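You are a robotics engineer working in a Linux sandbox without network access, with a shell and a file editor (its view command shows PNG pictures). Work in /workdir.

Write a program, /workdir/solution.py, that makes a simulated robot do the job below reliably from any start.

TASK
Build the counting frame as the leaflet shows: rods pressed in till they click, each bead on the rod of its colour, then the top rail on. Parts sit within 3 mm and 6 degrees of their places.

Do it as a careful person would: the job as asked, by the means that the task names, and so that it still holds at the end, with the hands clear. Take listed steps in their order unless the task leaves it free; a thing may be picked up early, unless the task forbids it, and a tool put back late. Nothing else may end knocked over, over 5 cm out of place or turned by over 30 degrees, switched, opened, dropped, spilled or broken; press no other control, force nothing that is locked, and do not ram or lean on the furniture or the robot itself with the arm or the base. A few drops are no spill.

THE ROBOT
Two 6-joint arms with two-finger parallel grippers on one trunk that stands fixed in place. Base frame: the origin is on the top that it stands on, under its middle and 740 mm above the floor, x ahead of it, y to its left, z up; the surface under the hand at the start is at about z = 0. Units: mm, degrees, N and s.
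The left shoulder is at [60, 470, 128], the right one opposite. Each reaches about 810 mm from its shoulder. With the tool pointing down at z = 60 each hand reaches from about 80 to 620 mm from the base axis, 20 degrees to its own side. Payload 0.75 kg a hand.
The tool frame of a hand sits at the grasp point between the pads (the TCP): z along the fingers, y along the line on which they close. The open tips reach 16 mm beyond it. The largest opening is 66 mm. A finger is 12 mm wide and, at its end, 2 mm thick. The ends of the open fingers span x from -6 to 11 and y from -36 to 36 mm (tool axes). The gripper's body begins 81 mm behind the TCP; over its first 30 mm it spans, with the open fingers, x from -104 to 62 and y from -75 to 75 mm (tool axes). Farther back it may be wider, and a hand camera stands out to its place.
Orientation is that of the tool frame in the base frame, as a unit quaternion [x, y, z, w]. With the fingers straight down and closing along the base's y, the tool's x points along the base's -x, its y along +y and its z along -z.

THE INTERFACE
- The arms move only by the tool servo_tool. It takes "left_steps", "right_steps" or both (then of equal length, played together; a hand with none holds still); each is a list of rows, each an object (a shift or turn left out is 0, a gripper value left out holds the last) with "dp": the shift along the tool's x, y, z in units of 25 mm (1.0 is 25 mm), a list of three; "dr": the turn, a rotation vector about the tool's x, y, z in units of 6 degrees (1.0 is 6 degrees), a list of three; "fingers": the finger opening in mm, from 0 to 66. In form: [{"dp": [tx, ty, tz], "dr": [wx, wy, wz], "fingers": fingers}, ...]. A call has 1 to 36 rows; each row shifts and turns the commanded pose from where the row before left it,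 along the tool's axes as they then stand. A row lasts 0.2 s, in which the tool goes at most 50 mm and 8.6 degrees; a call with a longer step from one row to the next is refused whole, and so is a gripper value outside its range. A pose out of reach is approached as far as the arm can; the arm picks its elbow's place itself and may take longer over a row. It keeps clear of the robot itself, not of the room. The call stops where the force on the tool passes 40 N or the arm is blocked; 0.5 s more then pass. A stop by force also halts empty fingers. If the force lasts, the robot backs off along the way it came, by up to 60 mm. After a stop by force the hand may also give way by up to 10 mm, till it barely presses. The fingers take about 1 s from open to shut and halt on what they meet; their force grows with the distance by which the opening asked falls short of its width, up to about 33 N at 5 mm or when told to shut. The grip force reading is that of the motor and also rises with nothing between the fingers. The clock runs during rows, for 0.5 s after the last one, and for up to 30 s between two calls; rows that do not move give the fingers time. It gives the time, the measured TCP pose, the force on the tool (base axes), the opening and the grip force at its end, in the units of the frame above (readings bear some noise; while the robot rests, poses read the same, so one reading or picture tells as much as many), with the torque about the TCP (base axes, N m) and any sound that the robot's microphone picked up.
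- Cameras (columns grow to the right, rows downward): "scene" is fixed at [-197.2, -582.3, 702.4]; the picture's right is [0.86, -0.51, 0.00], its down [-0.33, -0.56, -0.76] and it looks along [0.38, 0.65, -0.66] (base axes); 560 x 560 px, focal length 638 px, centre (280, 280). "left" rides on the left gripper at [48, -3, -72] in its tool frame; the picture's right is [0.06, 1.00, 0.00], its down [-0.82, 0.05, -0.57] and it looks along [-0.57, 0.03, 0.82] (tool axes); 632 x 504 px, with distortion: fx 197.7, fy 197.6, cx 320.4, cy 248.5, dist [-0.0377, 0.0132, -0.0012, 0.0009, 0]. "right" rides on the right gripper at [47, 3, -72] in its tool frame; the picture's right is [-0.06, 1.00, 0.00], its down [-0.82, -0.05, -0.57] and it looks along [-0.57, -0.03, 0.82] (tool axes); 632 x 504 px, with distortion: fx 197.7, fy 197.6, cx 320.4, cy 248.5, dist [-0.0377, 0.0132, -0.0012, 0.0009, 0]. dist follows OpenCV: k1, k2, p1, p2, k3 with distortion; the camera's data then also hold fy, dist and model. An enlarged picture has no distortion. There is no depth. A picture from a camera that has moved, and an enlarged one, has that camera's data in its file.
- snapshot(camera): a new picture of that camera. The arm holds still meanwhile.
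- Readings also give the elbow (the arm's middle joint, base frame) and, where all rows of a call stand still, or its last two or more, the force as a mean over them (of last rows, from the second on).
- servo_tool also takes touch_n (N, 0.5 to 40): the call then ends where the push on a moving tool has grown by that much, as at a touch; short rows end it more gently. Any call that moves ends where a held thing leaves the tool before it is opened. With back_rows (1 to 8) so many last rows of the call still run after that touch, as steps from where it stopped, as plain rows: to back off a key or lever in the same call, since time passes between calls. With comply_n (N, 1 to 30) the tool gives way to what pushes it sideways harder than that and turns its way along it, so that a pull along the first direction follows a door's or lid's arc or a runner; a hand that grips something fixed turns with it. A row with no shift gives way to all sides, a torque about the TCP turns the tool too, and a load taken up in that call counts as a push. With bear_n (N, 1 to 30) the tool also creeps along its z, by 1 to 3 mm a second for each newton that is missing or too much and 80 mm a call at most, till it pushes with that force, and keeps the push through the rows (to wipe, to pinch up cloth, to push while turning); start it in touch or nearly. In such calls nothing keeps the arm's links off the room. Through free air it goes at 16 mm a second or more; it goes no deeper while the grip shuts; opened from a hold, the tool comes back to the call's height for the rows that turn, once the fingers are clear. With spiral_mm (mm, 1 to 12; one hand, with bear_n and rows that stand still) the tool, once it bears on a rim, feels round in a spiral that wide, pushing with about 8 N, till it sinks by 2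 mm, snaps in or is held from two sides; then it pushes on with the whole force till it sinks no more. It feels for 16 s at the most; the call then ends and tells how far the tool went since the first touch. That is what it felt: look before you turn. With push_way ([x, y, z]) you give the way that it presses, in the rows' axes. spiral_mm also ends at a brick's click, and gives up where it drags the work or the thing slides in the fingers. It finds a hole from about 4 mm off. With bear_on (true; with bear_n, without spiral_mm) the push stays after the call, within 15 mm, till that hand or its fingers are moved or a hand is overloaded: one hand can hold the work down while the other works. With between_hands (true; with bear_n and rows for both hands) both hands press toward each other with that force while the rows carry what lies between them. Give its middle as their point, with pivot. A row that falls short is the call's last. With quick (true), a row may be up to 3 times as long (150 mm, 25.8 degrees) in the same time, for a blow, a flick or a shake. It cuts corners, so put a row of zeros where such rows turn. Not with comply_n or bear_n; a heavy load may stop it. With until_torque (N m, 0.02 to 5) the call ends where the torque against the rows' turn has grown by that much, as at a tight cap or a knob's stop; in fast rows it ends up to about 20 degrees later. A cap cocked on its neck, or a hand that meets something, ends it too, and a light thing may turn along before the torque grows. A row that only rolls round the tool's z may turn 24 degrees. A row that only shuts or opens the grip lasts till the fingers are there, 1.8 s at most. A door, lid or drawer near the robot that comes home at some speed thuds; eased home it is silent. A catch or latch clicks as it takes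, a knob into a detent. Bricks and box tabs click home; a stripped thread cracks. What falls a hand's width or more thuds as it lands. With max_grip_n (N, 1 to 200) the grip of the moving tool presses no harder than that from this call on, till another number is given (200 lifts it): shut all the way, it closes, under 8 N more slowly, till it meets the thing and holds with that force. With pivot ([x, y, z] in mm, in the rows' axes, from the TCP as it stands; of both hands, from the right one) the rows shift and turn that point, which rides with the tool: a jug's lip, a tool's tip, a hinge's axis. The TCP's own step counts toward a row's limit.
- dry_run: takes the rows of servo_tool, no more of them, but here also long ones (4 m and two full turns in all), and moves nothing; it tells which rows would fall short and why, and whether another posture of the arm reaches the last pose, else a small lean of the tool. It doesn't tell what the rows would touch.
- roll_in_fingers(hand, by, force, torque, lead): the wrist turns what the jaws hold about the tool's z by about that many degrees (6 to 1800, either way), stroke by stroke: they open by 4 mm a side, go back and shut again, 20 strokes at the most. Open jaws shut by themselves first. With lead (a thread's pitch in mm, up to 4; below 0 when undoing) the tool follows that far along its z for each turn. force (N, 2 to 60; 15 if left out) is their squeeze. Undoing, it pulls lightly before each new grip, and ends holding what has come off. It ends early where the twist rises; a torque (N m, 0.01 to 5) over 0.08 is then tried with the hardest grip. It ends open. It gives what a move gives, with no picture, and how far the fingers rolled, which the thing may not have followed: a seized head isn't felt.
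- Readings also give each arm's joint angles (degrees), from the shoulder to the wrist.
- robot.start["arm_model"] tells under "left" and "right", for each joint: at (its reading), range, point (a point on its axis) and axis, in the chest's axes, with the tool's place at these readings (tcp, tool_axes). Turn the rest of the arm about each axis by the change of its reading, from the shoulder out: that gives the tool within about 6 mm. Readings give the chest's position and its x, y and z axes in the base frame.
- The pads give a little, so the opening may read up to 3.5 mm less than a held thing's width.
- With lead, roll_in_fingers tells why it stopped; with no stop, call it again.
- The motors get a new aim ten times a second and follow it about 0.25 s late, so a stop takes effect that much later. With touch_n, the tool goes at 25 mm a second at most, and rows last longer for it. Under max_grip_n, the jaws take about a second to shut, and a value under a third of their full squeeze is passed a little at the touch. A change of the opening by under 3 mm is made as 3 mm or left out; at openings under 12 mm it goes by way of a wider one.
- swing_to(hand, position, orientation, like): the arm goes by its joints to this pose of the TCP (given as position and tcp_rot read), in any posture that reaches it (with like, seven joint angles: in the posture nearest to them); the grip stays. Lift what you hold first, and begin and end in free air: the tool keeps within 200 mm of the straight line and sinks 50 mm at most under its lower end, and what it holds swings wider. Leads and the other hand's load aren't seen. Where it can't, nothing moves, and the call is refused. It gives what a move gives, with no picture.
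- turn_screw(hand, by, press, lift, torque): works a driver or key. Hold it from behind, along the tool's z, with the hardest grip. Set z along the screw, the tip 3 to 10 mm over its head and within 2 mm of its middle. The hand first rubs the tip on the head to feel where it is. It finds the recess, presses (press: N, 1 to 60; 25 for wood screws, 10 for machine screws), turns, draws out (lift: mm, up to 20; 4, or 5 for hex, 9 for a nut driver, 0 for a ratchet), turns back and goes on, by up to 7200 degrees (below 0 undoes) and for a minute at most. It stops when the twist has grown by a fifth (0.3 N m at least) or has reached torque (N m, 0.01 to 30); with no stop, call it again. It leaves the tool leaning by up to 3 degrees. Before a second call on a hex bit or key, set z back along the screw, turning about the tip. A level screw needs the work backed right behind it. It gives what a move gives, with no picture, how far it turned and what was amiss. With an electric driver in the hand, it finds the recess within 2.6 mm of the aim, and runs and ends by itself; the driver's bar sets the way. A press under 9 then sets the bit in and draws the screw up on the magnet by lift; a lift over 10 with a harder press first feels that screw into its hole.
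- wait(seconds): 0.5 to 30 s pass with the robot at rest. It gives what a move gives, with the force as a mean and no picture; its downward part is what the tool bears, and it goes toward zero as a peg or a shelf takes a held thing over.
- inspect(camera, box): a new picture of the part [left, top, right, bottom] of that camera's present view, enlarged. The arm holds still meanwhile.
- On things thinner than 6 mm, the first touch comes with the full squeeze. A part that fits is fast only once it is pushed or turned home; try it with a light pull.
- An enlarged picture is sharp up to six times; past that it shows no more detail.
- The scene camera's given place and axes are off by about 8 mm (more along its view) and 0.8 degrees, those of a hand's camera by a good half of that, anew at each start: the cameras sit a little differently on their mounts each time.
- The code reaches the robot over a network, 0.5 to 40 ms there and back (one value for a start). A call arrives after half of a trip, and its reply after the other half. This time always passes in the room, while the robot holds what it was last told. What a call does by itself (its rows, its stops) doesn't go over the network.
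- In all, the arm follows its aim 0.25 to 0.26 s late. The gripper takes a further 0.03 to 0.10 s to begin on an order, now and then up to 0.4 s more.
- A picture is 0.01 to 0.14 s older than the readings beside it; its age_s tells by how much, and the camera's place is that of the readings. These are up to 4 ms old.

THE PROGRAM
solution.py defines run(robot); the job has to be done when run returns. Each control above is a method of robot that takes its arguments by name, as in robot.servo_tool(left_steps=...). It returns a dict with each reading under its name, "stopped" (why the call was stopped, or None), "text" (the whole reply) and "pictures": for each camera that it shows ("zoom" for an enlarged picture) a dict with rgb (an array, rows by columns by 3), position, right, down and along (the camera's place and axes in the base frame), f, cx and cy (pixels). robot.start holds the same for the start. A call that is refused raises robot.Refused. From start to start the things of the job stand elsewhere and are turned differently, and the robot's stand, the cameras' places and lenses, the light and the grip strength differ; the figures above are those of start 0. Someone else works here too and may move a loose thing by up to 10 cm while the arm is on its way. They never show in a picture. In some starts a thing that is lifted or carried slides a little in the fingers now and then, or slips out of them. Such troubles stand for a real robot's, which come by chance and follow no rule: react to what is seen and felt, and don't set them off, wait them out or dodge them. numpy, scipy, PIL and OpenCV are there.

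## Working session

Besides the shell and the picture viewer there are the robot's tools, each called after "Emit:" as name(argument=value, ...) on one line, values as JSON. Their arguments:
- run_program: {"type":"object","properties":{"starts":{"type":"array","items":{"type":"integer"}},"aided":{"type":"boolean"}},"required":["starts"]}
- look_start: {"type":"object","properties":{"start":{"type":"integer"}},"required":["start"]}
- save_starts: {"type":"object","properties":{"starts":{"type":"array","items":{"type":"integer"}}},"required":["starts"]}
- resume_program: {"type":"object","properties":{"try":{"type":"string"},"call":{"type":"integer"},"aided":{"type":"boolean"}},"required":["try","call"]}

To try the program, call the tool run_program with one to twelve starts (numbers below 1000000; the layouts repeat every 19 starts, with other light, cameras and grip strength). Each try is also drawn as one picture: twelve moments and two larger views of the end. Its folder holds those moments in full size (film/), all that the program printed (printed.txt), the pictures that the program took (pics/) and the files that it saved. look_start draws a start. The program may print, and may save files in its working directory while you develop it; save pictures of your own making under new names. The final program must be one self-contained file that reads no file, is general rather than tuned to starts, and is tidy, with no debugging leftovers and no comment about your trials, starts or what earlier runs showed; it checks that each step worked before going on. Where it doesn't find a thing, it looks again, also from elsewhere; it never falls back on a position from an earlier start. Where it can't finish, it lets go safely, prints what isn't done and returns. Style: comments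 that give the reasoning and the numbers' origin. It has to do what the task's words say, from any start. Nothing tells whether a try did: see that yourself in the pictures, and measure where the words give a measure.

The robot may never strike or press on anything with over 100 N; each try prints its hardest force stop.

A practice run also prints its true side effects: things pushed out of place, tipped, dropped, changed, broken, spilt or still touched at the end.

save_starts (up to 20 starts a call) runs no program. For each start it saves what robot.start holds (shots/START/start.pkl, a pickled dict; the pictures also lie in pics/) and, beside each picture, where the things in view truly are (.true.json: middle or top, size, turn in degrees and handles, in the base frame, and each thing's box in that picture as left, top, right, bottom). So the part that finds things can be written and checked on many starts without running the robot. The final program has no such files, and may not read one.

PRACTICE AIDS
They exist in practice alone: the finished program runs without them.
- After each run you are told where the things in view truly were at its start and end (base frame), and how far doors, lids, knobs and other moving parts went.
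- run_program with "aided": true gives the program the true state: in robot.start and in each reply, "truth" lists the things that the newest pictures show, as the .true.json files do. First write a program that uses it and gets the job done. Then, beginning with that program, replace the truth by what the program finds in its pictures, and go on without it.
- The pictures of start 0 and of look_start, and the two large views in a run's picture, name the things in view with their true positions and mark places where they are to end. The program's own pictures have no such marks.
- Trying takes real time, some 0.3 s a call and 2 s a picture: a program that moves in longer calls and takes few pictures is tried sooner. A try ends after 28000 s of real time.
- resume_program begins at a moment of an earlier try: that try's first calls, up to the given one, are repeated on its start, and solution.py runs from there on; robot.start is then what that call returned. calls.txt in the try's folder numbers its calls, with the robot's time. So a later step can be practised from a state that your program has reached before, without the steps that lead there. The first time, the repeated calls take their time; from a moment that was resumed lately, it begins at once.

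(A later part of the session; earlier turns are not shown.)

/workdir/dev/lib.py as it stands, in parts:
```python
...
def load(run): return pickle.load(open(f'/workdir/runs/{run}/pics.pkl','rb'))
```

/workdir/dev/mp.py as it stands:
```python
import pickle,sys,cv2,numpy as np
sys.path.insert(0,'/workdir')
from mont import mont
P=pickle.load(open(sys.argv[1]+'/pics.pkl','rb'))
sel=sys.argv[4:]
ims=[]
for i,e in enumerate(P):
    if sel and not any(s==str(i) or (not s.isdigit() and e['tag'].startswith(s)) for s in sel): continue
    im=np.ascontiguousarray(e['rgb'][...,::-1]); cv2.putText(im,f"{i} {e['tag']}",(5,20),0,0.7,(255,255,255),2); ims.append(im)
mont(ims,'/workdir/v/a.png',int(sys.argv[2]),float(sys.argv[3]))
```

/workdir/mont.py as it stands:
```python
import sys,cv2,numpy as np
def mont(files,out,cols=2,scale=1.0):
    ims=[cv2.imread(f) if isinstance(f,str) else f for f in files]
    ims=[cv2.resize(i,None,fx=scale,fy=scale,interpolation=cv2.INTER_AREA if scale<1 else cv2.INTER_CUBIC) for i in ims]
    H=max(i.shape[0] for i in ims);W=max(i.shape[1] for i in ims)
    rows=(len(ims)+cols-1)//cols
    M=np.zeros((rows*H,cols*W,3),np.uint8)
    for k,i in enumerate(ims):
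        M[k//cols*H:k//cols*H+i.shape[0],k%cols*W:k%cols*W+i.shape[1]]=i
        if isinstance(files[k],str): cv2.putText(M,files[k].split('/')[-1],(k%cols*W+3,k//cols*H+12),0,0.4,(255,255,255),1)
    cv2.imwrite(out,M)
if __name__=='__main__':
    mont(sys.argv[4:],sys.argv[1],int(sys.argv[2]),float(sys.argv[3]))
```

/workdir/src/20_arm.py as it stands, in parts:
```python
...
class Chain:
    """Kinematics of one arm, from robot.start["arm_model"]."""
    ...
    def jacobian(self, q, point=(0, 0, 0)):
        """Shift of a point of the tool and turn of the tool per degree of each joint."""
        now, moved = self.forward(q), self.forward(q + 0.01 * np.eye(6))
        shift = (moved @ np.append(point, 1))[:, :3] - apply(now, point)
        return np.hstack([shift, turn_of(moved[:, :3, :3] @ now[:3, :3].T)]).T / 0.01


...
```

View /workdir/v/a.png

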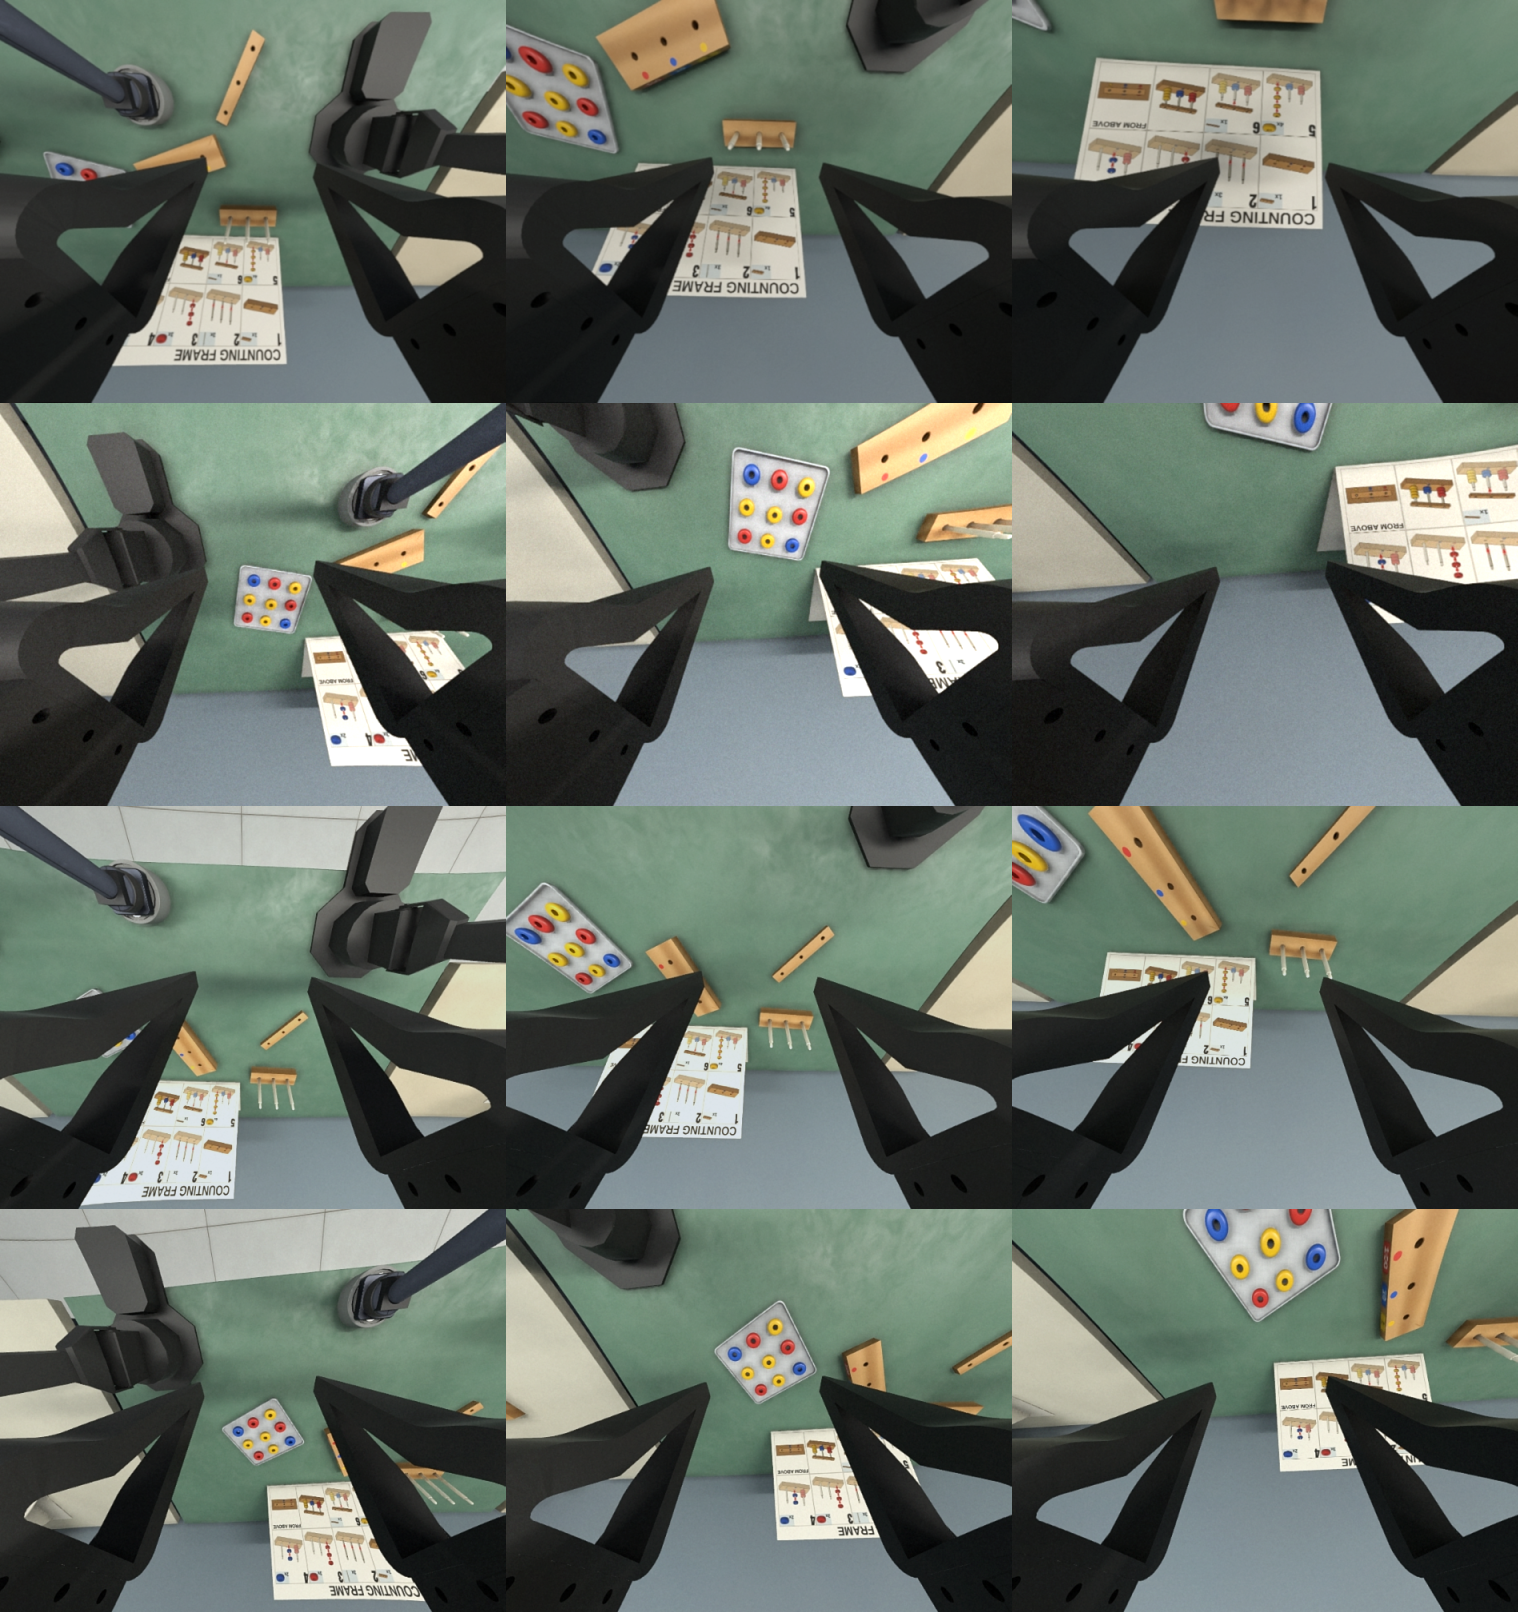

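```bash
cd /workdir && cat dev/e10.py dev/e11.py dev/e9.py dev/t5.py dev/t7.py dev/t8.py; python3 dev/mp.py runs/011_start7 4 0.6; cp v/a.png v/b.png; python3 dev/mp.py runs/013_start7 4 0.6
```

```text
def run(robot):
    room=Room(); H={s:Hand(robot,s,room) for s in('left','right')}
    room.put('unseen',flat(500,0,0),(800,1000,270))
    for A in H.values():
        A.get_in_step(); A.move(shifted(A.tool,[0,0,115]))
    for A in H.values(): A.park()
    room.drop('unseen'); true_room(room,all_truth(robot)); room.put('low',flat(300,0,0),(900,1200,40))
    rng=np.random.default_rng(0); out=[]
    for A in H.values():
        n=0
        while n<14:
            g=pose(downward(rng.uniform(-90,90),rng.uniform(0,25)),[rng.uniform(0,450),A.sign*rng.uniform(-60,400),rng.uniform(110,260)])
            q=A.joints_for(g)
            if not A.reaches(g) or A.gap(q)[0]<55: continue
            try: A.travel(g)
            except Trouble: continue
            n+=1
            out.append(dict(side=A.side,kind='travel',q0=A.q,q=A.q,cmd=A.command,F=A.force,M=A.reply[A.side+'_moment']))
            A.in_step=False; A.get_in_step(); c=A.command.copy()
            d=rng.choice([-1,1],6)
            for k in range(4):
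                if k==2: d=rng.choice([-1,1],6)
                d=-d; q0=A.q; c0=A.command
                amp=np.array([1.2,2.2,1.5,1.5,1.5,1.5])
                A.send(np.linspace(c0,c+d*amp,4 if n%2 else 8)[1:],rest=1)
                out.append(dict(side=A.side,kind='fast' if n%2 else 'slow',q0=q0,q=A.q,cmd=A.command,F=A.force,M=A.reply[A.side+'_moment']))
        A.park()
    pickle.dump(dict(start=robot.start,out=out),open('log.pkl','wb'))
def run(robot):
    room,H,P,M=prepare(robot,('left','right')); base=P['counting frame base'][0]; rail=P['top rail'][0]
    A=H['left']; rng=np.random.default_rng(0)
    for k in range(14):
        tip=np.array([0,0,86. if k%2 else 10])
        g=pose(downward(rng.uniform(-60,60)),apply(base,[rng.uniform(-80,80),rng.uniform(-30,30),170]))
        A.travel(shifted(g,UP*25)); A.get_in_step(); A.move(g,step=8); m0=apply(A.tool,tip)-apply(g,tip)
        A.trim(g,tip); m1=apply(A.tool,tip)-apply(g,tip); out=[]
        for d in range(3):
            c=A.command.copy(); c[1]+=0.3; A.send([c]); out.append(apply(A.tool,tip)-apply(g,tip))
        print(m0,A.trims,m1,np.array(out).ravel())
    A.grip(44)
    hd=wrap(2*yaw_of(rail))/2
    A.travel(pose(downward(hd),rail[:3,3]+UP*130))
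    p=keep('rail',A.look(apply(rail,RAIL.corners)),place=rail)
    f=Fit(p,RAIL.outline,rail,LEVEL,5); print('rail',f.support,f.pose[:3,3],turn_of(f.pose[:3,:3]),f.doubt); rail=f.pose
    g=pose(downward(hd),rail[:3,3]+UP*19); A.move(shifted(g,UP*25),step=15); A.trim(shifted(g,UP*25))
    keep('railhole',A.look(apply(rail,RAIL.holes[1:2]),margin=15),place=rail)
    A.move(g,step=8);A.trim(g); show(A,'at rail',g); A.grip(0,rest=2); show(A,'shut',g); own=inv(A.tool)@rail
    A.move(shifted(g,UP*130),step=10,rest=2); show(A,'lifted',shifted(g,UP*130))
    keep('railheld',A.look(),tool=A.tool,own=own)
    A.move(g,step=10); A.grip(44,rest=2); A.move(shifted(g,UP*100)); A.park()
    A=H['right']; A.grip(46)
    for i in (0,1,2):
        b=P['bead'][i]; room.drop(f'bead {i}')
        A.travel(pose(downward(0),b[:3,3]+UP*90))
        keep('bead',A.look(b[None,:3,3]+UP*7,margin=28),place=b)
        g=pose(downward(0),b[:3,3]+UP*18); A.move(g,step=10); A.trim(g); show(A,'at bead',g)
        keep('beadopen',A.look(b[None,:3,3]+UP*7,margin=28),place=b)
        A.grip(0,rest=2); show(A,'shut',g); own=inv(A.tool)@b
        A.move(shifted(g,UP*130),step=10,rest=2); show(A,'lifted',shifted(g,UP*130))
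        keep('beadheld',A.look(apply(A.tool,[[0,0,10]]),margin=28),tool=A.tool,own=own)
        A.move(shifted(g,UP*1),step=10); A.grip(46,rest=2); A.move(shifted(g,UP*70))
def run(robot):
    room,H,P,M=prepare(robot); A=H['left']; base=P['counting frame base'][0]; block=P['rod block'][0]
    hd=0
    rod=apply(block,BLOCK.holes[1])
    A.grip(30)
    A.travel(pose(downward(hd),rod*[1,1,0]+[0,0,175]))
    p=keep('block',A.look(apply(block,np.vstack([BLOCK.corners,BLOCK.holes+[0,0,103]]))))
    f=Fit(p,BLOCK.outline,block,LEVEL,5); print('block',f.support,f.pose[:3,3],turn_of(f.pose[:3,:3]),block[:3,3]); block=f.pose
    rod=apply(block,BLOCK.holes[1]); 
    keep('rod',A.look(np.array([rod,rod+[0,0,103]])),rod=rod)
    g=pose(downward(hd),rod*[1,1,0]+[0,0,95])
    A.move(shifted(g,UP*15),step=15); settle(A,g,tol=1.0); show(A,'at rod',g)
    keep('open',A.look(np.array([rod,rod+[0,0,103]]),margin=25),tool=A.tool,rod=rod)
    A.grip(0,rest=2); show(A,'shut',g); own=inv(A.tool)@pose(pos=rod*[1,1,0]+[0,0,7])
    keep('shut',A.look(np.array([rod,rod+[0,0,103]]),margin=25),tool=A.tool,rod=rod)
    A.move(shifted(g,UP*150),step=10,rest=2); show(A,'lifted',shifted(g,UP*150))
    tip=own[:3,3]; print('tip',tip)
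    pts=np.array([tip,[0,0,16]])
    keep('held',A.look(apply(A.tool,pts),margin=8),tool=A.tool,own=own)
    room.drop('rod 1'); A.load=np.array([tip*k for k in np.linspace(0,1,10)])
    hole=apply(base,BASE.holes[1])
    g=pose(downward(hd),hole-downward(hd)@tip)
    A.travel(shifted(g,UP*30))
    p=keep('base',A.look(apply(base,BASE.corners)),tool=A.tool,own=own)
    f=Fit(p,BASE.outline,base,LEVEL,4); print('base',f.support,f.pose[:3,3],turn_of(f.pose[:3,:3]),base[:3,3]); base=f.pose
    hole=apply(base,BASE.holes[1]); g=pose(downward(hd),hole-downward(hd)@tip)
    t=settle(A,shifted(g,UP*4),tip); show(A,'above',g)
    keep('above',A.look(hole[None],margin=20),tool=A.tool,own=own,base=base)
    for d in range(2,40,2):
        A.follow(A.joints_for(shifted(t,-UP*d)[None]),learn=False); show(A,f'down {d}',g)
        if d==8 or 'click' in A.reply['text']: print(A.reply['text']); keep('down',A.look(hole[None],margin=20),tool=A.tool,own=own,base=base)
        if A.force[2]>34 or not A.in_step: break
    keep('end',A.look(hole[None],margin=20),tool=A.tool,own=own,base=base)
    A.move(shifted(A.tool,UP*0.5)); show(A,'relax',g)
    A.grip(30,rest=2); A.move(shifted(A.tool,UP*70),step=10,rest=2)
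    keep('left',A.look(np.array([hole,hole+[0,0,110]]),margin=15),tool=A.tool,base=base)
from lib import *
exec(open('dev/t2.py').read().split('for s in (0,9,7)')[0].split('from lib import *')[1])
def plot(sets,name):
    im=np.full((2*330,3*520,3),255,np.uint8)
    for j,S in enumerate(sets):
        allx=np.concatenate([s[0] for s in S]);ally=np.concatenate([s[1] for s in S]);x0,x1,y0,y1=allx.min(),allx.max(),ally.min(),ally.max()
        ox,oy=j%3*520,j//3*330
        for x,y,c in S:
            for a,b in zip(x,y): cv2.circle(im,(int(ox+50+(a-x0)/(x1-x0+1e-9)*450),int(oy+305-(b-y0)/(y1-y0)*290)),2,c,-1)
        for t,p in ((f'{y1:.2f}',(ox,oy+15)),(f'{y0:.2f}',(ox,oy+305)),(f'{x0:.2f}',(ox+50,oy+322)),(f'{x1:.2f} j{j}',(ox+440,oy+322))): cv2.putText(im,t,p,0,.45,(0,0,0))
    cv2.imwrite(name,im)
if __name__=='__main__':
  sets=[[] for _ in range(6)]
  for s in (7,9):
    S=pickle.load(open(f'runs/012_start{s}/log.pkl','rb'))
    for side in('left','right'):
        ch=Chain(S['start'],side); o=[e for e in S['out'] if e['side']==side and e['kind']!='travel']
        q,q0,cmd=(np.array([e[k] for e in o]) for k in('q','q0','cmd')); G=grav(ch,q); e=cmd-q; fast=np.array([x['kind']=='fast' for x in o])
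        tau=np.array([ch.jacobian(x['q']).T@np.r_[x['F']*180/np.pi/1000,x['M']] for x in o])
        print(s,side)
        for j in range(6):
            t=f'  j{j}'
            for sg in(-1,1):
                k=(q-q0)[:,j]*sg>0.3; A=np.c_[np.ones(k.sum()),G[k,j] if j in(1,2,3,4) else 0*G[k,j]]; c=np.linalg.lstsq(A,e[k,j],rcond=None)[0]; r=e[k,j]-A@c
                t+=f' | dir {sg} {c} sd {r.std():.3f} fast-slow {r[fast[k]].mean()-r[~fast[k]].mean():.2f}'
                sets[j].append((G[k,j] if j in(1,2,3,4) else q[k,j],e[k,j],{(7,'left'):(255,0,0),(7,'right'):(0,160,0),(9,'left'):(0,0,255),(9,'right'):(0,0,0)}[s,side]))
            A=np.c_[np.ones(len(o)),tau[:,j],G[:,j]];c=np.linalg.lstsq(A,e[:,j],rcond=None)[0]
            print(t,'| e~tau',c,'%.3f'%(e[:,j]-A@c).std())
  plot(sets,'v/a.png')
from lib import *
P=[e for e in load('013_start7') if e['tag'].startswith('bead')]
def mk(rho,R,hole,hz):
    a=np.radians(np.linspace(0,90,8)); prof=[(R-rho+rho*np.cos(t),7.5+s*(7.5-rho+rho*np.sin(t))) for t in a for s in(-1,1)]
    def o(eye): return joined([silhouette(prof,eye,2.0),ring((0,0,hz),hole,24)])
    return o
def guess(e): return e['tool']@e['own'] if 'own' in e else e['place']
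for rho in (5,6,6.5,7,7.4):
  for hole,hz in ((5.6,14),(6.6,15),(6.3,15)):
    o=mk(rho,17,hole,hz); out=[]
    for e in P:
        p=topic(e); f=Fit(p,o,guess(e),(5,5,3,8,8,.01),2); d=inv(guess(e))@f.pose
        out.append([f.hits[:-24].mean(),f.hits[-24:].mean(),*apply(d,[0,0,7.5])-[0,0,7.5],angle_between(f.pose[:3,2],UP)])
    out=np.array(out); print(rho,hole,hz,out[0::3].mean(0),out[1::3].mean(0),out[2::3].mean(0))
ims=[]
o=mk(6.5,17,6.6,15)
for e in P[:6]:
    p=topic(e); f=Fit(p,o,guess(e),(5,5,3,8,8,.01),2); ims.append(draw(bgr(p),p,f,o))
mont(ims,'v/a.png',3,.8)
from lib import *
P=load('011_start7')
ims=[]
for i,z0 in ((1,7),(9,8),(3,7),(2,7)):
    e=P[i]; p=topic(e); c=e['rod'] if 'rod' in e else apply(e['base'],BASE.holes[1]); g=pose(pos=[c[0],c[1],z0])
    im=cv2.resize(bgr(p),None,fx=3,fy=3,interpolation=cv2.INTER_CUBIC)
    im=(255*(im/255.)**0.8).astype(np.uint8)
    def o(eye): 
        a,b=silhouette([(5,25),(5,109)],eye,2); k=(a[:,2]>26)&(a[:,2]<108)
        a2,b2=silhouette([(3.5,110),(3.5,121),(2,124)],eye,1); k=(a[:,2]>26)&(a[:,2]<108)
        return joined([(a[k],b[k]),(a2,b2)])
    f=Fit(p,o,g,(2,2,.5,2,2,.01),2); print(f.support,f.pose[:3,3]-g[:3,3],turn_of(f.pose[:3,:3]))
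    for r,z in ((5,109),(3.5,121),(2,124),(5,21)):
        for u in (p.pixel(apply(f.pose,ring((0,0,z),r,36)[0]))+.5)*3-.5: cv2.circle(im,tuple(u.round().astype(int).tolist()),1,(0,0,255),-1)
    u=((p.pixel(apply(f.pose,[0,0,115]))+.5)*3).astype(int); ims.append(im[max(0,u[1]-300):u[1]+300,u[0]-200:u[0]+200])
mont(ims,'v/a.png',4,1)
```

View /workdir/v/b.png

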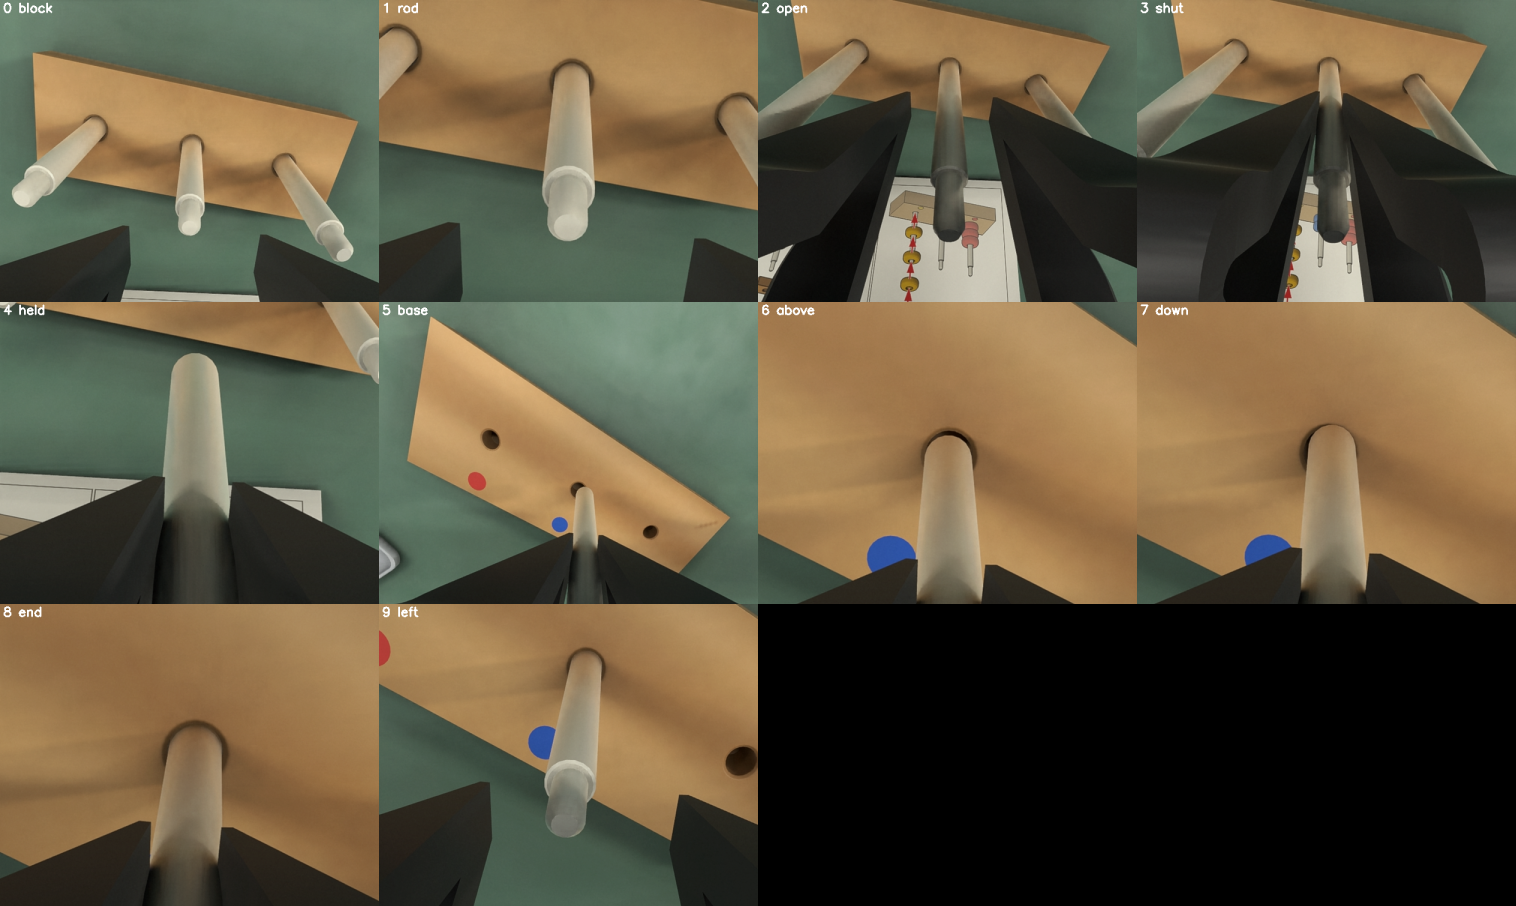

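View /workdir/v/a.png

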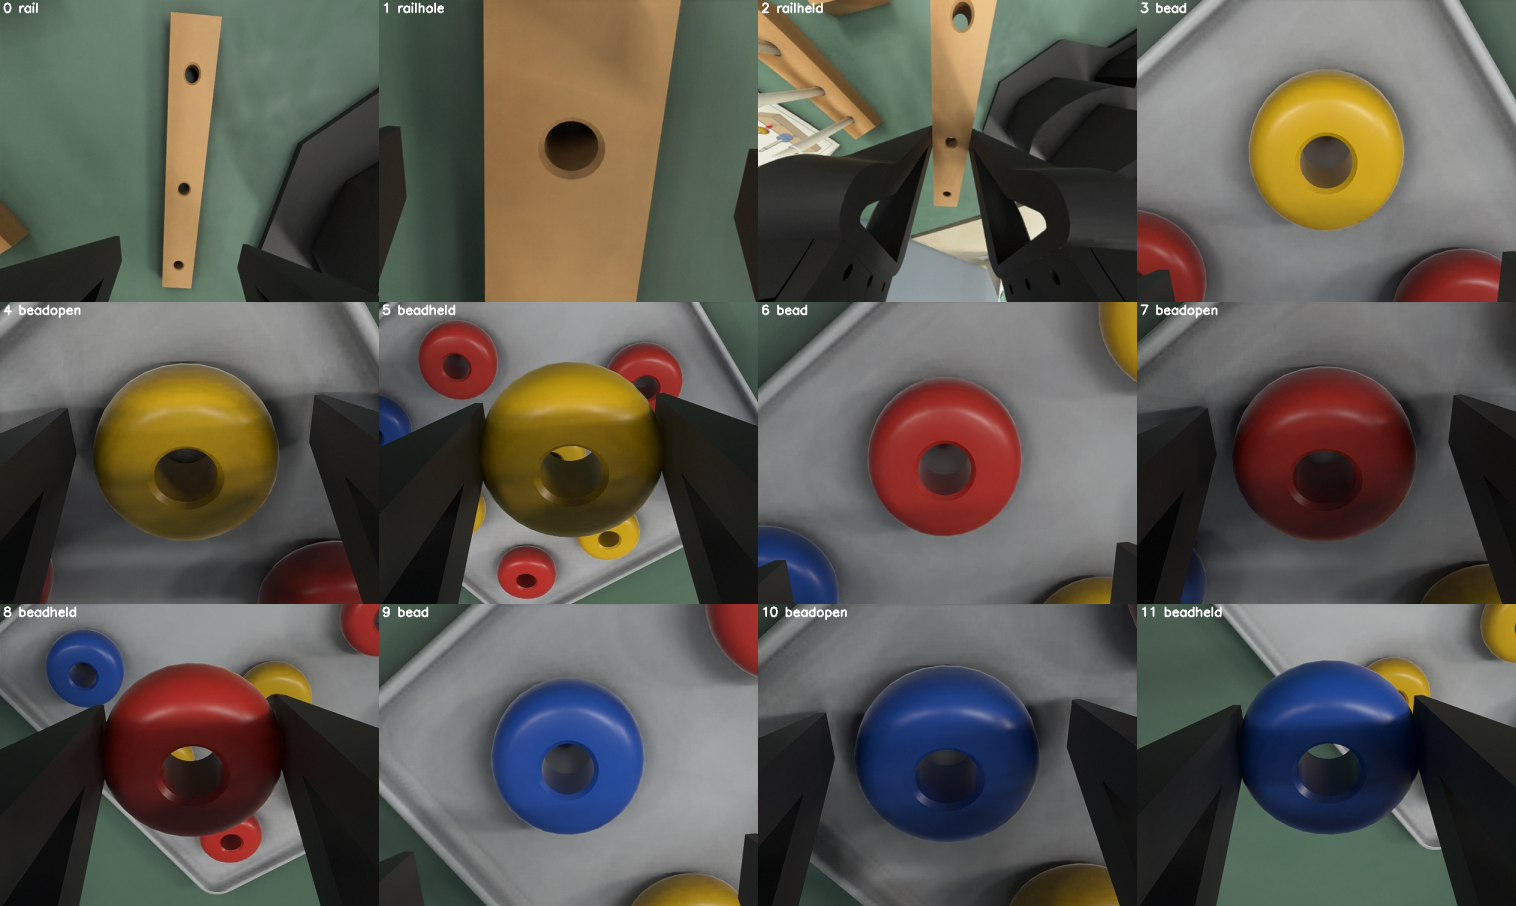

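```bash
cd /workdir/dev && cd .. && PYTHONPATH=dev python3 dev/t5.py | cut -c1-220; grep -n -i -B12 -A6 "snap" runs/011_start7/printed.txt | cut -c1-200 | head -70; python3 - <<'E'
import pickle
S=pickle.load(open('/workdir/shots/0/start.pkl','rb'))
print(S.keys()); print(S['arm_model']['left'])
E
```

```text
39-chest axes: [[1.0, 0.0, 0.0], [0.0, 1.0, 0.0], [0.0, 0.0, 1.0]]
40-down 10 tcp [163.47 104.97 111.36] ('miss', [-0.19, 0.04, -3.02], [-0.22, -0.22, -0.04]) F [-0.3 -2.8  4.9] w 8.6 g 27.0  
41-down 12 tcp [163.17 105.58 108.24] ('miss', [-0.49, 0.65, -6.13], [-0.08, -0.15, -0.04]) F [ 0.4 -3.4  6.1] w 8.6 g 27.0  
42-down 14 tcp [163.5  105.02 104.98] ('miss', [-0.17, 0.09, -9.39], [0.11, -0.06, -0.0]) F [-0.4 -2.4  5. ] w 8.6 g 26.6  
43-down 16 tcp [163.38 105.22 104.2 ] ('miss', [-0.28, 0.29, -10.17], [0.06, 0.03, -0.12]) F [ 0.8 -7.9  0.8] w 8.6 g 27.1  
44-down 18 tcp [163.31 105.19 101.91] ('miss', [-0.35, 0.26, -12.46], [-0.19, -0.03, -0.08]) F [  3.6 -12.4   1.3] w 8.6 g 27.1  
45-down 20 tcp [163.28 105.39  99.14] ('miss', [-0.38, 0.46, -15.23], [0.14, 0.09, -0.06]) F [ 0.9 -0.4  4.4] w 8.6 g 27.3  
46-down 22 tcp [163.38 105.01  98.71] ('miss', [-0.28, 0.08, -15.67], [0.11, 0.09, -0.06]) F [ 0.8 -5.7  1.3] w 8.6 g 27.0  
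47-down 24 tcp [163.52 104.9   96.22] ('miss', [-0.14, -0.03, -18.15], [-0.3, 0.0, -0.13]) F [  2.3 -11.7   1.9] w 8.6 g 26.7  
48-down 26 tcp [163.53 105.15  95.51] ('miss', [-0.14, 0.22, -18.86], [-0.31, -0.01, -0.13]) F [-0.6 -1.1 10.7] w 8.6 g 27.1  
49-down 28 tcp [163.63 104.73  95.31] ('miss', [-0.04, -0.2, -19.07], [-0.44, -0.04, -0.13]) F [-0.3 -1.7 13.9] w 8.6 g 27.3  
50-down 30 tcp [163.75 104.29  95.09] ('miss', [0.09, -0.64, -19.28], [-0.6, -0.08, -0.08]) F [ 0.9 -1.1 17.1] w 9.0 g 26.8  
51:down 32 tcp [163.93 104.    94.14] ('miss', [0.26, -0.92, -20.24], [-0.72, -0.12, -0.07]) F [-0.4 -1.9 22. ] w 9.0 g 27.4  heard: snap
52-down 34 tcp [163.9  103.72  94.14] ('miss', [0.23, -1.21, -20.23], [-0.86, -0.1, -0.05]) F [-0.1 -2.5 24.8] w 9.0 g 27.1  
53-down 36 tcp [164.03 103.45  93.85] ('miss', [0.36, -1.48, -20.52], [-0.97, -0.16, -0.06]) F [ 0.3 -2.3 25.9] w 9.0 g 26.7  
54-down 38 tcp [163.98 103.5   92.02] ('miss', [0.31, -1.42, -22.36], [-1.16, -0.22, -0.12]) F [-0.5 -2.  26.3] w 9.0 g 27.0  
55-relax tcp [163.96 104.21  91.64] ('miss', [0.29, -0.71, -22.73], [-1.01, -0.2, -0.11]) F [-0.6  1.2 21.7] w 9.0 g 27.1  
dict_keys(['stopped', 'text', 't', 'left_position', 'left_tcp_rot', 'left_contact_force', 'left_moment', 'left_width', 'left_finger_force', 'left_joint angles', 'left_elbow', 'right_position', 'right_tcp_rot', 'right_contact_force', 'right_moment', 'right_width', 'right_finger_force', 'right_joint angles', 'right_elbow', 'chest position', 'chest axes', 'pictures', 'arm_model'])
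{'at': [53.85, 27.46, 0.0, 52.58, 0.03, 100.74, 53.78], 'range': [[-175.0, 175.0], [-104.0, 70.0], [0.0, 0.0], [2.0, 178.0], [-175.0, 175.0], [-105.0, 126.0], [-175.0, 175.0]], 'point': [[60.0, 470.0, -48.0], [60.0, 470.0, 0.0], [60.0, 470.0, 0.0], [172.8, 315.6, 238.8], [289.0, 156.6, 273.3], [347.1, 77.0, 290.6], [346.2, 78.2, 185.9]], 'axis': [[0.0, 0.0, -1.0], [0.8075, 0.5899, 0.0], [0.0, 0.0, 0.0], [0.8075, 0.5899, 0.0], [-0.581, 0.7953, -0.1729], [0.8075, 0.5898, -0.0005], [0.0084, -0.0107, 0.9999]], 'slides': [False, False, False, False, False, False, False], 'tcp': [345.5, 79.2, 90.9], 'tool_axes': [[-1.0, 0.0005, 0.0076], [0.0006, 0.9999, 0.0107], [-0.0076, 0.0107, -0.9999]]}Traceback (most recent call last):
  File "/workdir/dev/t5.py", line 1, in <module>
    from lib import *
  File "/workdir/dev/lib.py", line 2, in <module>
    exec(''.join(open(f).read() for f in sorted(glob.glob('/workdir/src/*.py'))))
    ~~~~^^^^^^^^^^^^^^^^^^^^^^^^^^^^^^^^^^^^^^^^^^^^^^^^^^^^^^^^^^^^^^^^^^^^^^^^^
  File "<string>", line 1, in <module>
ModuleNotFoundError: No module named 'cv2'
```

```bash
cd /workdir && python3 dev/t5.py | cut -c1-220; sed -n 18,39p runs/011_start7/printed.txt | cut -c1-220
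```

```text
7 left
  j0 | dir -1 [-0.23  0.  ] sd 0.239 fast-slow -0.16 | dir 1 [0.17 0.  ] sd 0.290 fast-slow -0.17 | e~tau [-0.03 -0.41  0.  ] 0.293
  j1 | dir -1 [-0.59 -0.24] sd 0.184 fast-slow -0.02 | dir 1 [ 0.28 -0.07] sd 0.186 fast-slow 0.02 | e~tau [-0.18 -0.29 -0.11] 0.594
  j2 | dir -1 [ 2.42 -0.84] sd 0.287 fast-slow -0.18 | dir 1 [-1.13  0.32] sd 0.205 fast-slow 0.12 | e~tau [ 1.68 -0.15 -0.52] 0.279
  j3 | dir -1 [-0.11 -0.93] sd 0.139 fast-slow 0.06 | dir 1 [ 0.18 -0.72] sd 0.118 fast-slow -0.09 | e~tau [ 0.05 -0.03 -1.15] 0.198
  j4 | dir -1 [-0.18 -0.46] sd 0.181 fast-slow -0.08 | dir 1 [ 0.19 -0.27] sd 0.190 fast-slow 0.02 | e~tau [ 0.   -0.03 -0.52] 0.253
  j5 | dir -1 [-0.19  0.  ] sd 0.273 fast-slow -0.15 | dir 1 [0.1 0. ] sd 0.362 fast-slow -0.08 | e~tau [  -0.2    -2.28 1429.03] 0.318
7 right
  j0 | dir -1 [-0.14  0.  ] sd 0.194 fast-slow -0.03 | dir 1 [0.16 0.  ] sd 0.181 fast-slow 0.08 | e~tau [ 0.02 -0.16  0.  ] 0.227
  j1 | dir -1 [-0.49 -0.25] sd 0.182 fast-slow -0.05 | dir 1 [ 0.37 -0.09] sd 0.135 fast-slow -0.04 | e~tau [-0.07 -0.3  -0.13] 0.598
  j2 | dir -1 [ 0.36 -0.3 ] sd 0.225 fast-slow 0.00 | dir 1 [ 0.35 -0.08] sd 0.169 fast-slow 0.07 | e~tau [ 1.01 -0.14 -0.35] 0.240
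  j3 | dir -1 [-0.15 -0.81] sd 0.153 fast-slow 0.01 | dir 1 [ 0.15 -0.59] sd 0.120 fast-slow 0.02 | e~tau [ 0.07  0.   -1.54] 0.194
  j4 | dir -1 [-0.23 -0.48] sd 0.215 fast-slow -0.00 | dir 1 [0.22 0.3 ] sd 0.178 fast-slow 0.09 | e~tau [ 0.02 -0.08 -0.23] 0.283
  j5 | dir -1 [-0.14  0.  ] sd 0.198 fast-slow 0.11 | dir 1 [0.12 0.  ] sd 0.263 fast-slow -0.03 | e~tau [   -0.04    -1.69 -2394.01] 0.244
9 left
  j0 | dir -1 [-0.09  0.  ] sd 0.158 fast-slow -0.03 | dir 1 [0.09 0.  ] sd 0.160 fast-slow -0.06 | e~tau [ 0.02 -0.09  0.  ] 0.170
  j1 | dir -1 [-0.64 -0.21] sd 0.187 fast-slow 0.08 | dir 1 [ 0.43 -0.08] sd 0.179 fast-slow 0.11 | e~tau [-0.06 -0.33 -0.14] 0.719
  j2 | dir -1 [ 0.13 -0.24] sd 0.124 fast-slow -0.01 | dir 1 [-9.8   2.59] sd 0.494 fast-slow -0.03 | e~tau [-3.36 -0.12  0.77] 0.393
  j3 | dir -1 [-0.11 -0.54] sd 0.108 fast-slow -0.05 | dir 1 [0.05 0.05] sd 0.157 fast-slow -0.02 | e~tau [ 0.01 -0.25 -0.51] 0.161
  j4 | dir -1 [-0.07 -0.  ] sd 0.280 fast-slow 0.14 | dir 1 [ 0.23 -0.49] sd 0.217 fast-slow 0.07 | e~tau [ 0.06 -0.07 -0.25] 0.263
  j5 | dir -1 [-0.17  0.  ] sd 0.187 fast-slow -0.07 | dir 1 [0.18 0.  ] sd 0.200 fast-slow -0.05 | e~tau [   0.01   -3.56 -339.8 ] 0.216
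9 right
  j0 | dir -1 [-0.12  0.  ] sd 0.134 fast-slow -0.03 | dir 1 [0.15 0.  ] sd 0.171 fast-slow 0.06 | e~tau [ 0.03 -0.26  0.  ] 0.183
  j1 | dir -1 [-0.76 -0.22] sd 0.101 fast-slow 0.02 | dir 1 [ 0.54 -0.1 ] sd 0.118 fast-slow 0.00 | e~tau [-0.09 -0.41 -0.13] 0.687
  j2 | dir -1 [-0.39 -0.08] sd 0.124 fast-slow -0.09 | dir 1 [ 0.93 -0.25] sd 0.125 fast-slow 0.01 | e~tau [ 0.71 -0.13 -0.28] 0.167
  j3 | dir -1 [-0.18  0.1 ] sd 0.155 fast-slow -0.02 | dir 1 [ 0.12 -0.44] sd 0.101 fast-slow 0.08 | e~tau [ 0.01  0.09 -0.57] 0.175
  j4 | dir -1 [-0.2  -0.32] sd 0.168 fast-slow -0.00 | dir 1 [ 0.24 -0.34] sd 0.140 fast-slow 0.06 | e~tau [ 0.04 -0.06 -0.51] 0.236
  j5 | dir -1 [-0.14  0.  ] sd 0.212 fast-slow 0.02 | dir 1 [0.13 0.  ] sd 0.255 fast-slow 0.08 | e~tau [ -0.    -0.86 207.56] 0.258
down 6 tcp [162.87 104.67 113.64] ('miss', [-0.79, -0.26, -0.74], [-0.16, -0.04, -0.01]) F [ 3.2 -7.4  0.6] w 8.6 g 26.8  
down 8 tcp [162.94 104.82 113.52] ('miss', [-0.72, -0.11, -0.85], [-0.16, -0.05, -0.01]) F [ 2.5 -9.2  3.2] w 8.6 g 27.1  
t: 74.4
left_position: [161.6, 106.5, 114.6]
left_tcp_rot: [-0.004, 1.0, -0.002, -0.003]
left_contact_force: [2.5, -9.2, 3.2]
left_moment: [0.29, 0.02, -0.01]
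left_width: 8.6
left_finger_force: 27.1
left_joint angles: [74.2, 7.0, 0.0, 103.3, 0.5, 69.7, 74.4]
left_elbow: [85.9, 378.0, 419.1]
right_position: [284.6, -438.7, 333.5]
right_tcp_rot: [-0.002, 1.0, 0.004, 0.012]
right_contact_force: [0.6, 0.8, -0.1]
right_moment: [0.01, -0.01, 0.02]
right_width: 65.9
right_finger_force: 0.1
right_joint angles: [7.7, -22.4, 0.0, 91.9, 0.3, 109.1, 7.6]
right_elbow: [1.1, -478.0, 428.0]
left joints allow a turn about the tool's z of: [250.0, -100.0]
chest position: [0.0, -0.0, 128.0]
chest axes: [[1.0, 0.0, 0.0], [0.0, 1.0, 0.0], [0.0, 0.0, 1.0]]
```

```bash
cd /workdir && cat > dev/t10.py <<'E'
from lib import *
for s in (7,9):
    S=pickle.load(open(f'runs/012_start{s}/log.pkl','rb'))
    for side in('left','right'):
        ch=Chain(S['start'],side); o=[e for e in S['out'] if e['side']==side and e['kind']!='travel']
        q,cmd=(np.array([e[k] for e in o]) for k in('q','cmd')); e=(cmd-q).reshape(-1,4,6)
        tau=np.array([ch.jacobian(x['q']).T@np.r_[x['F']*180/np.pi/1000,x['M']] for x in o]).reshape(-1,4,6)
        de=(e-e.mean(1,keepdims=True)).reshape(-1,6); dt=(tau-tau.mean(1,keepdims=True)).reshape(-1,6)
        k=(de*dt).sum(0)/(de*de).sum(0)
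        print(s,side,k,'res',(dt-k*de).std(0),'sd',dt.std(0))
E
python3 dev/t10.py
```

```text
7 left [-0.58 -0.91 -4.64 -0.11 -0.9  -0.04] res [0.24 0.99 1.51 0.28 1.28 0.04] sd [0.28 1.16 2.71 0.28 1.3  0.04]
7 right [-0.33 -1.01 -5.23 -0.04 -1.91 -0.04] res [0.29 1.06 1.22 0.2  1.2  0.04] sd [0.3  1.26 2.52 0.2  1.31 0.04]
9 left [-0.78 -0.58 -4.06 -0.69 -3.58 -0.09] res [0.38 0.92 1.74 0.23 1.47 0.03] sd [0.4  1.02 2.42 0.26 1.69 0.03]
9 right [-0.63 -0.8  -6.12  0.19 -2.04 -0.03] res [0.25 0.93 1.14 0.19 1.39 0.04] sd [0.28 1.14 2.41 0.2  1.49 0.04]
```

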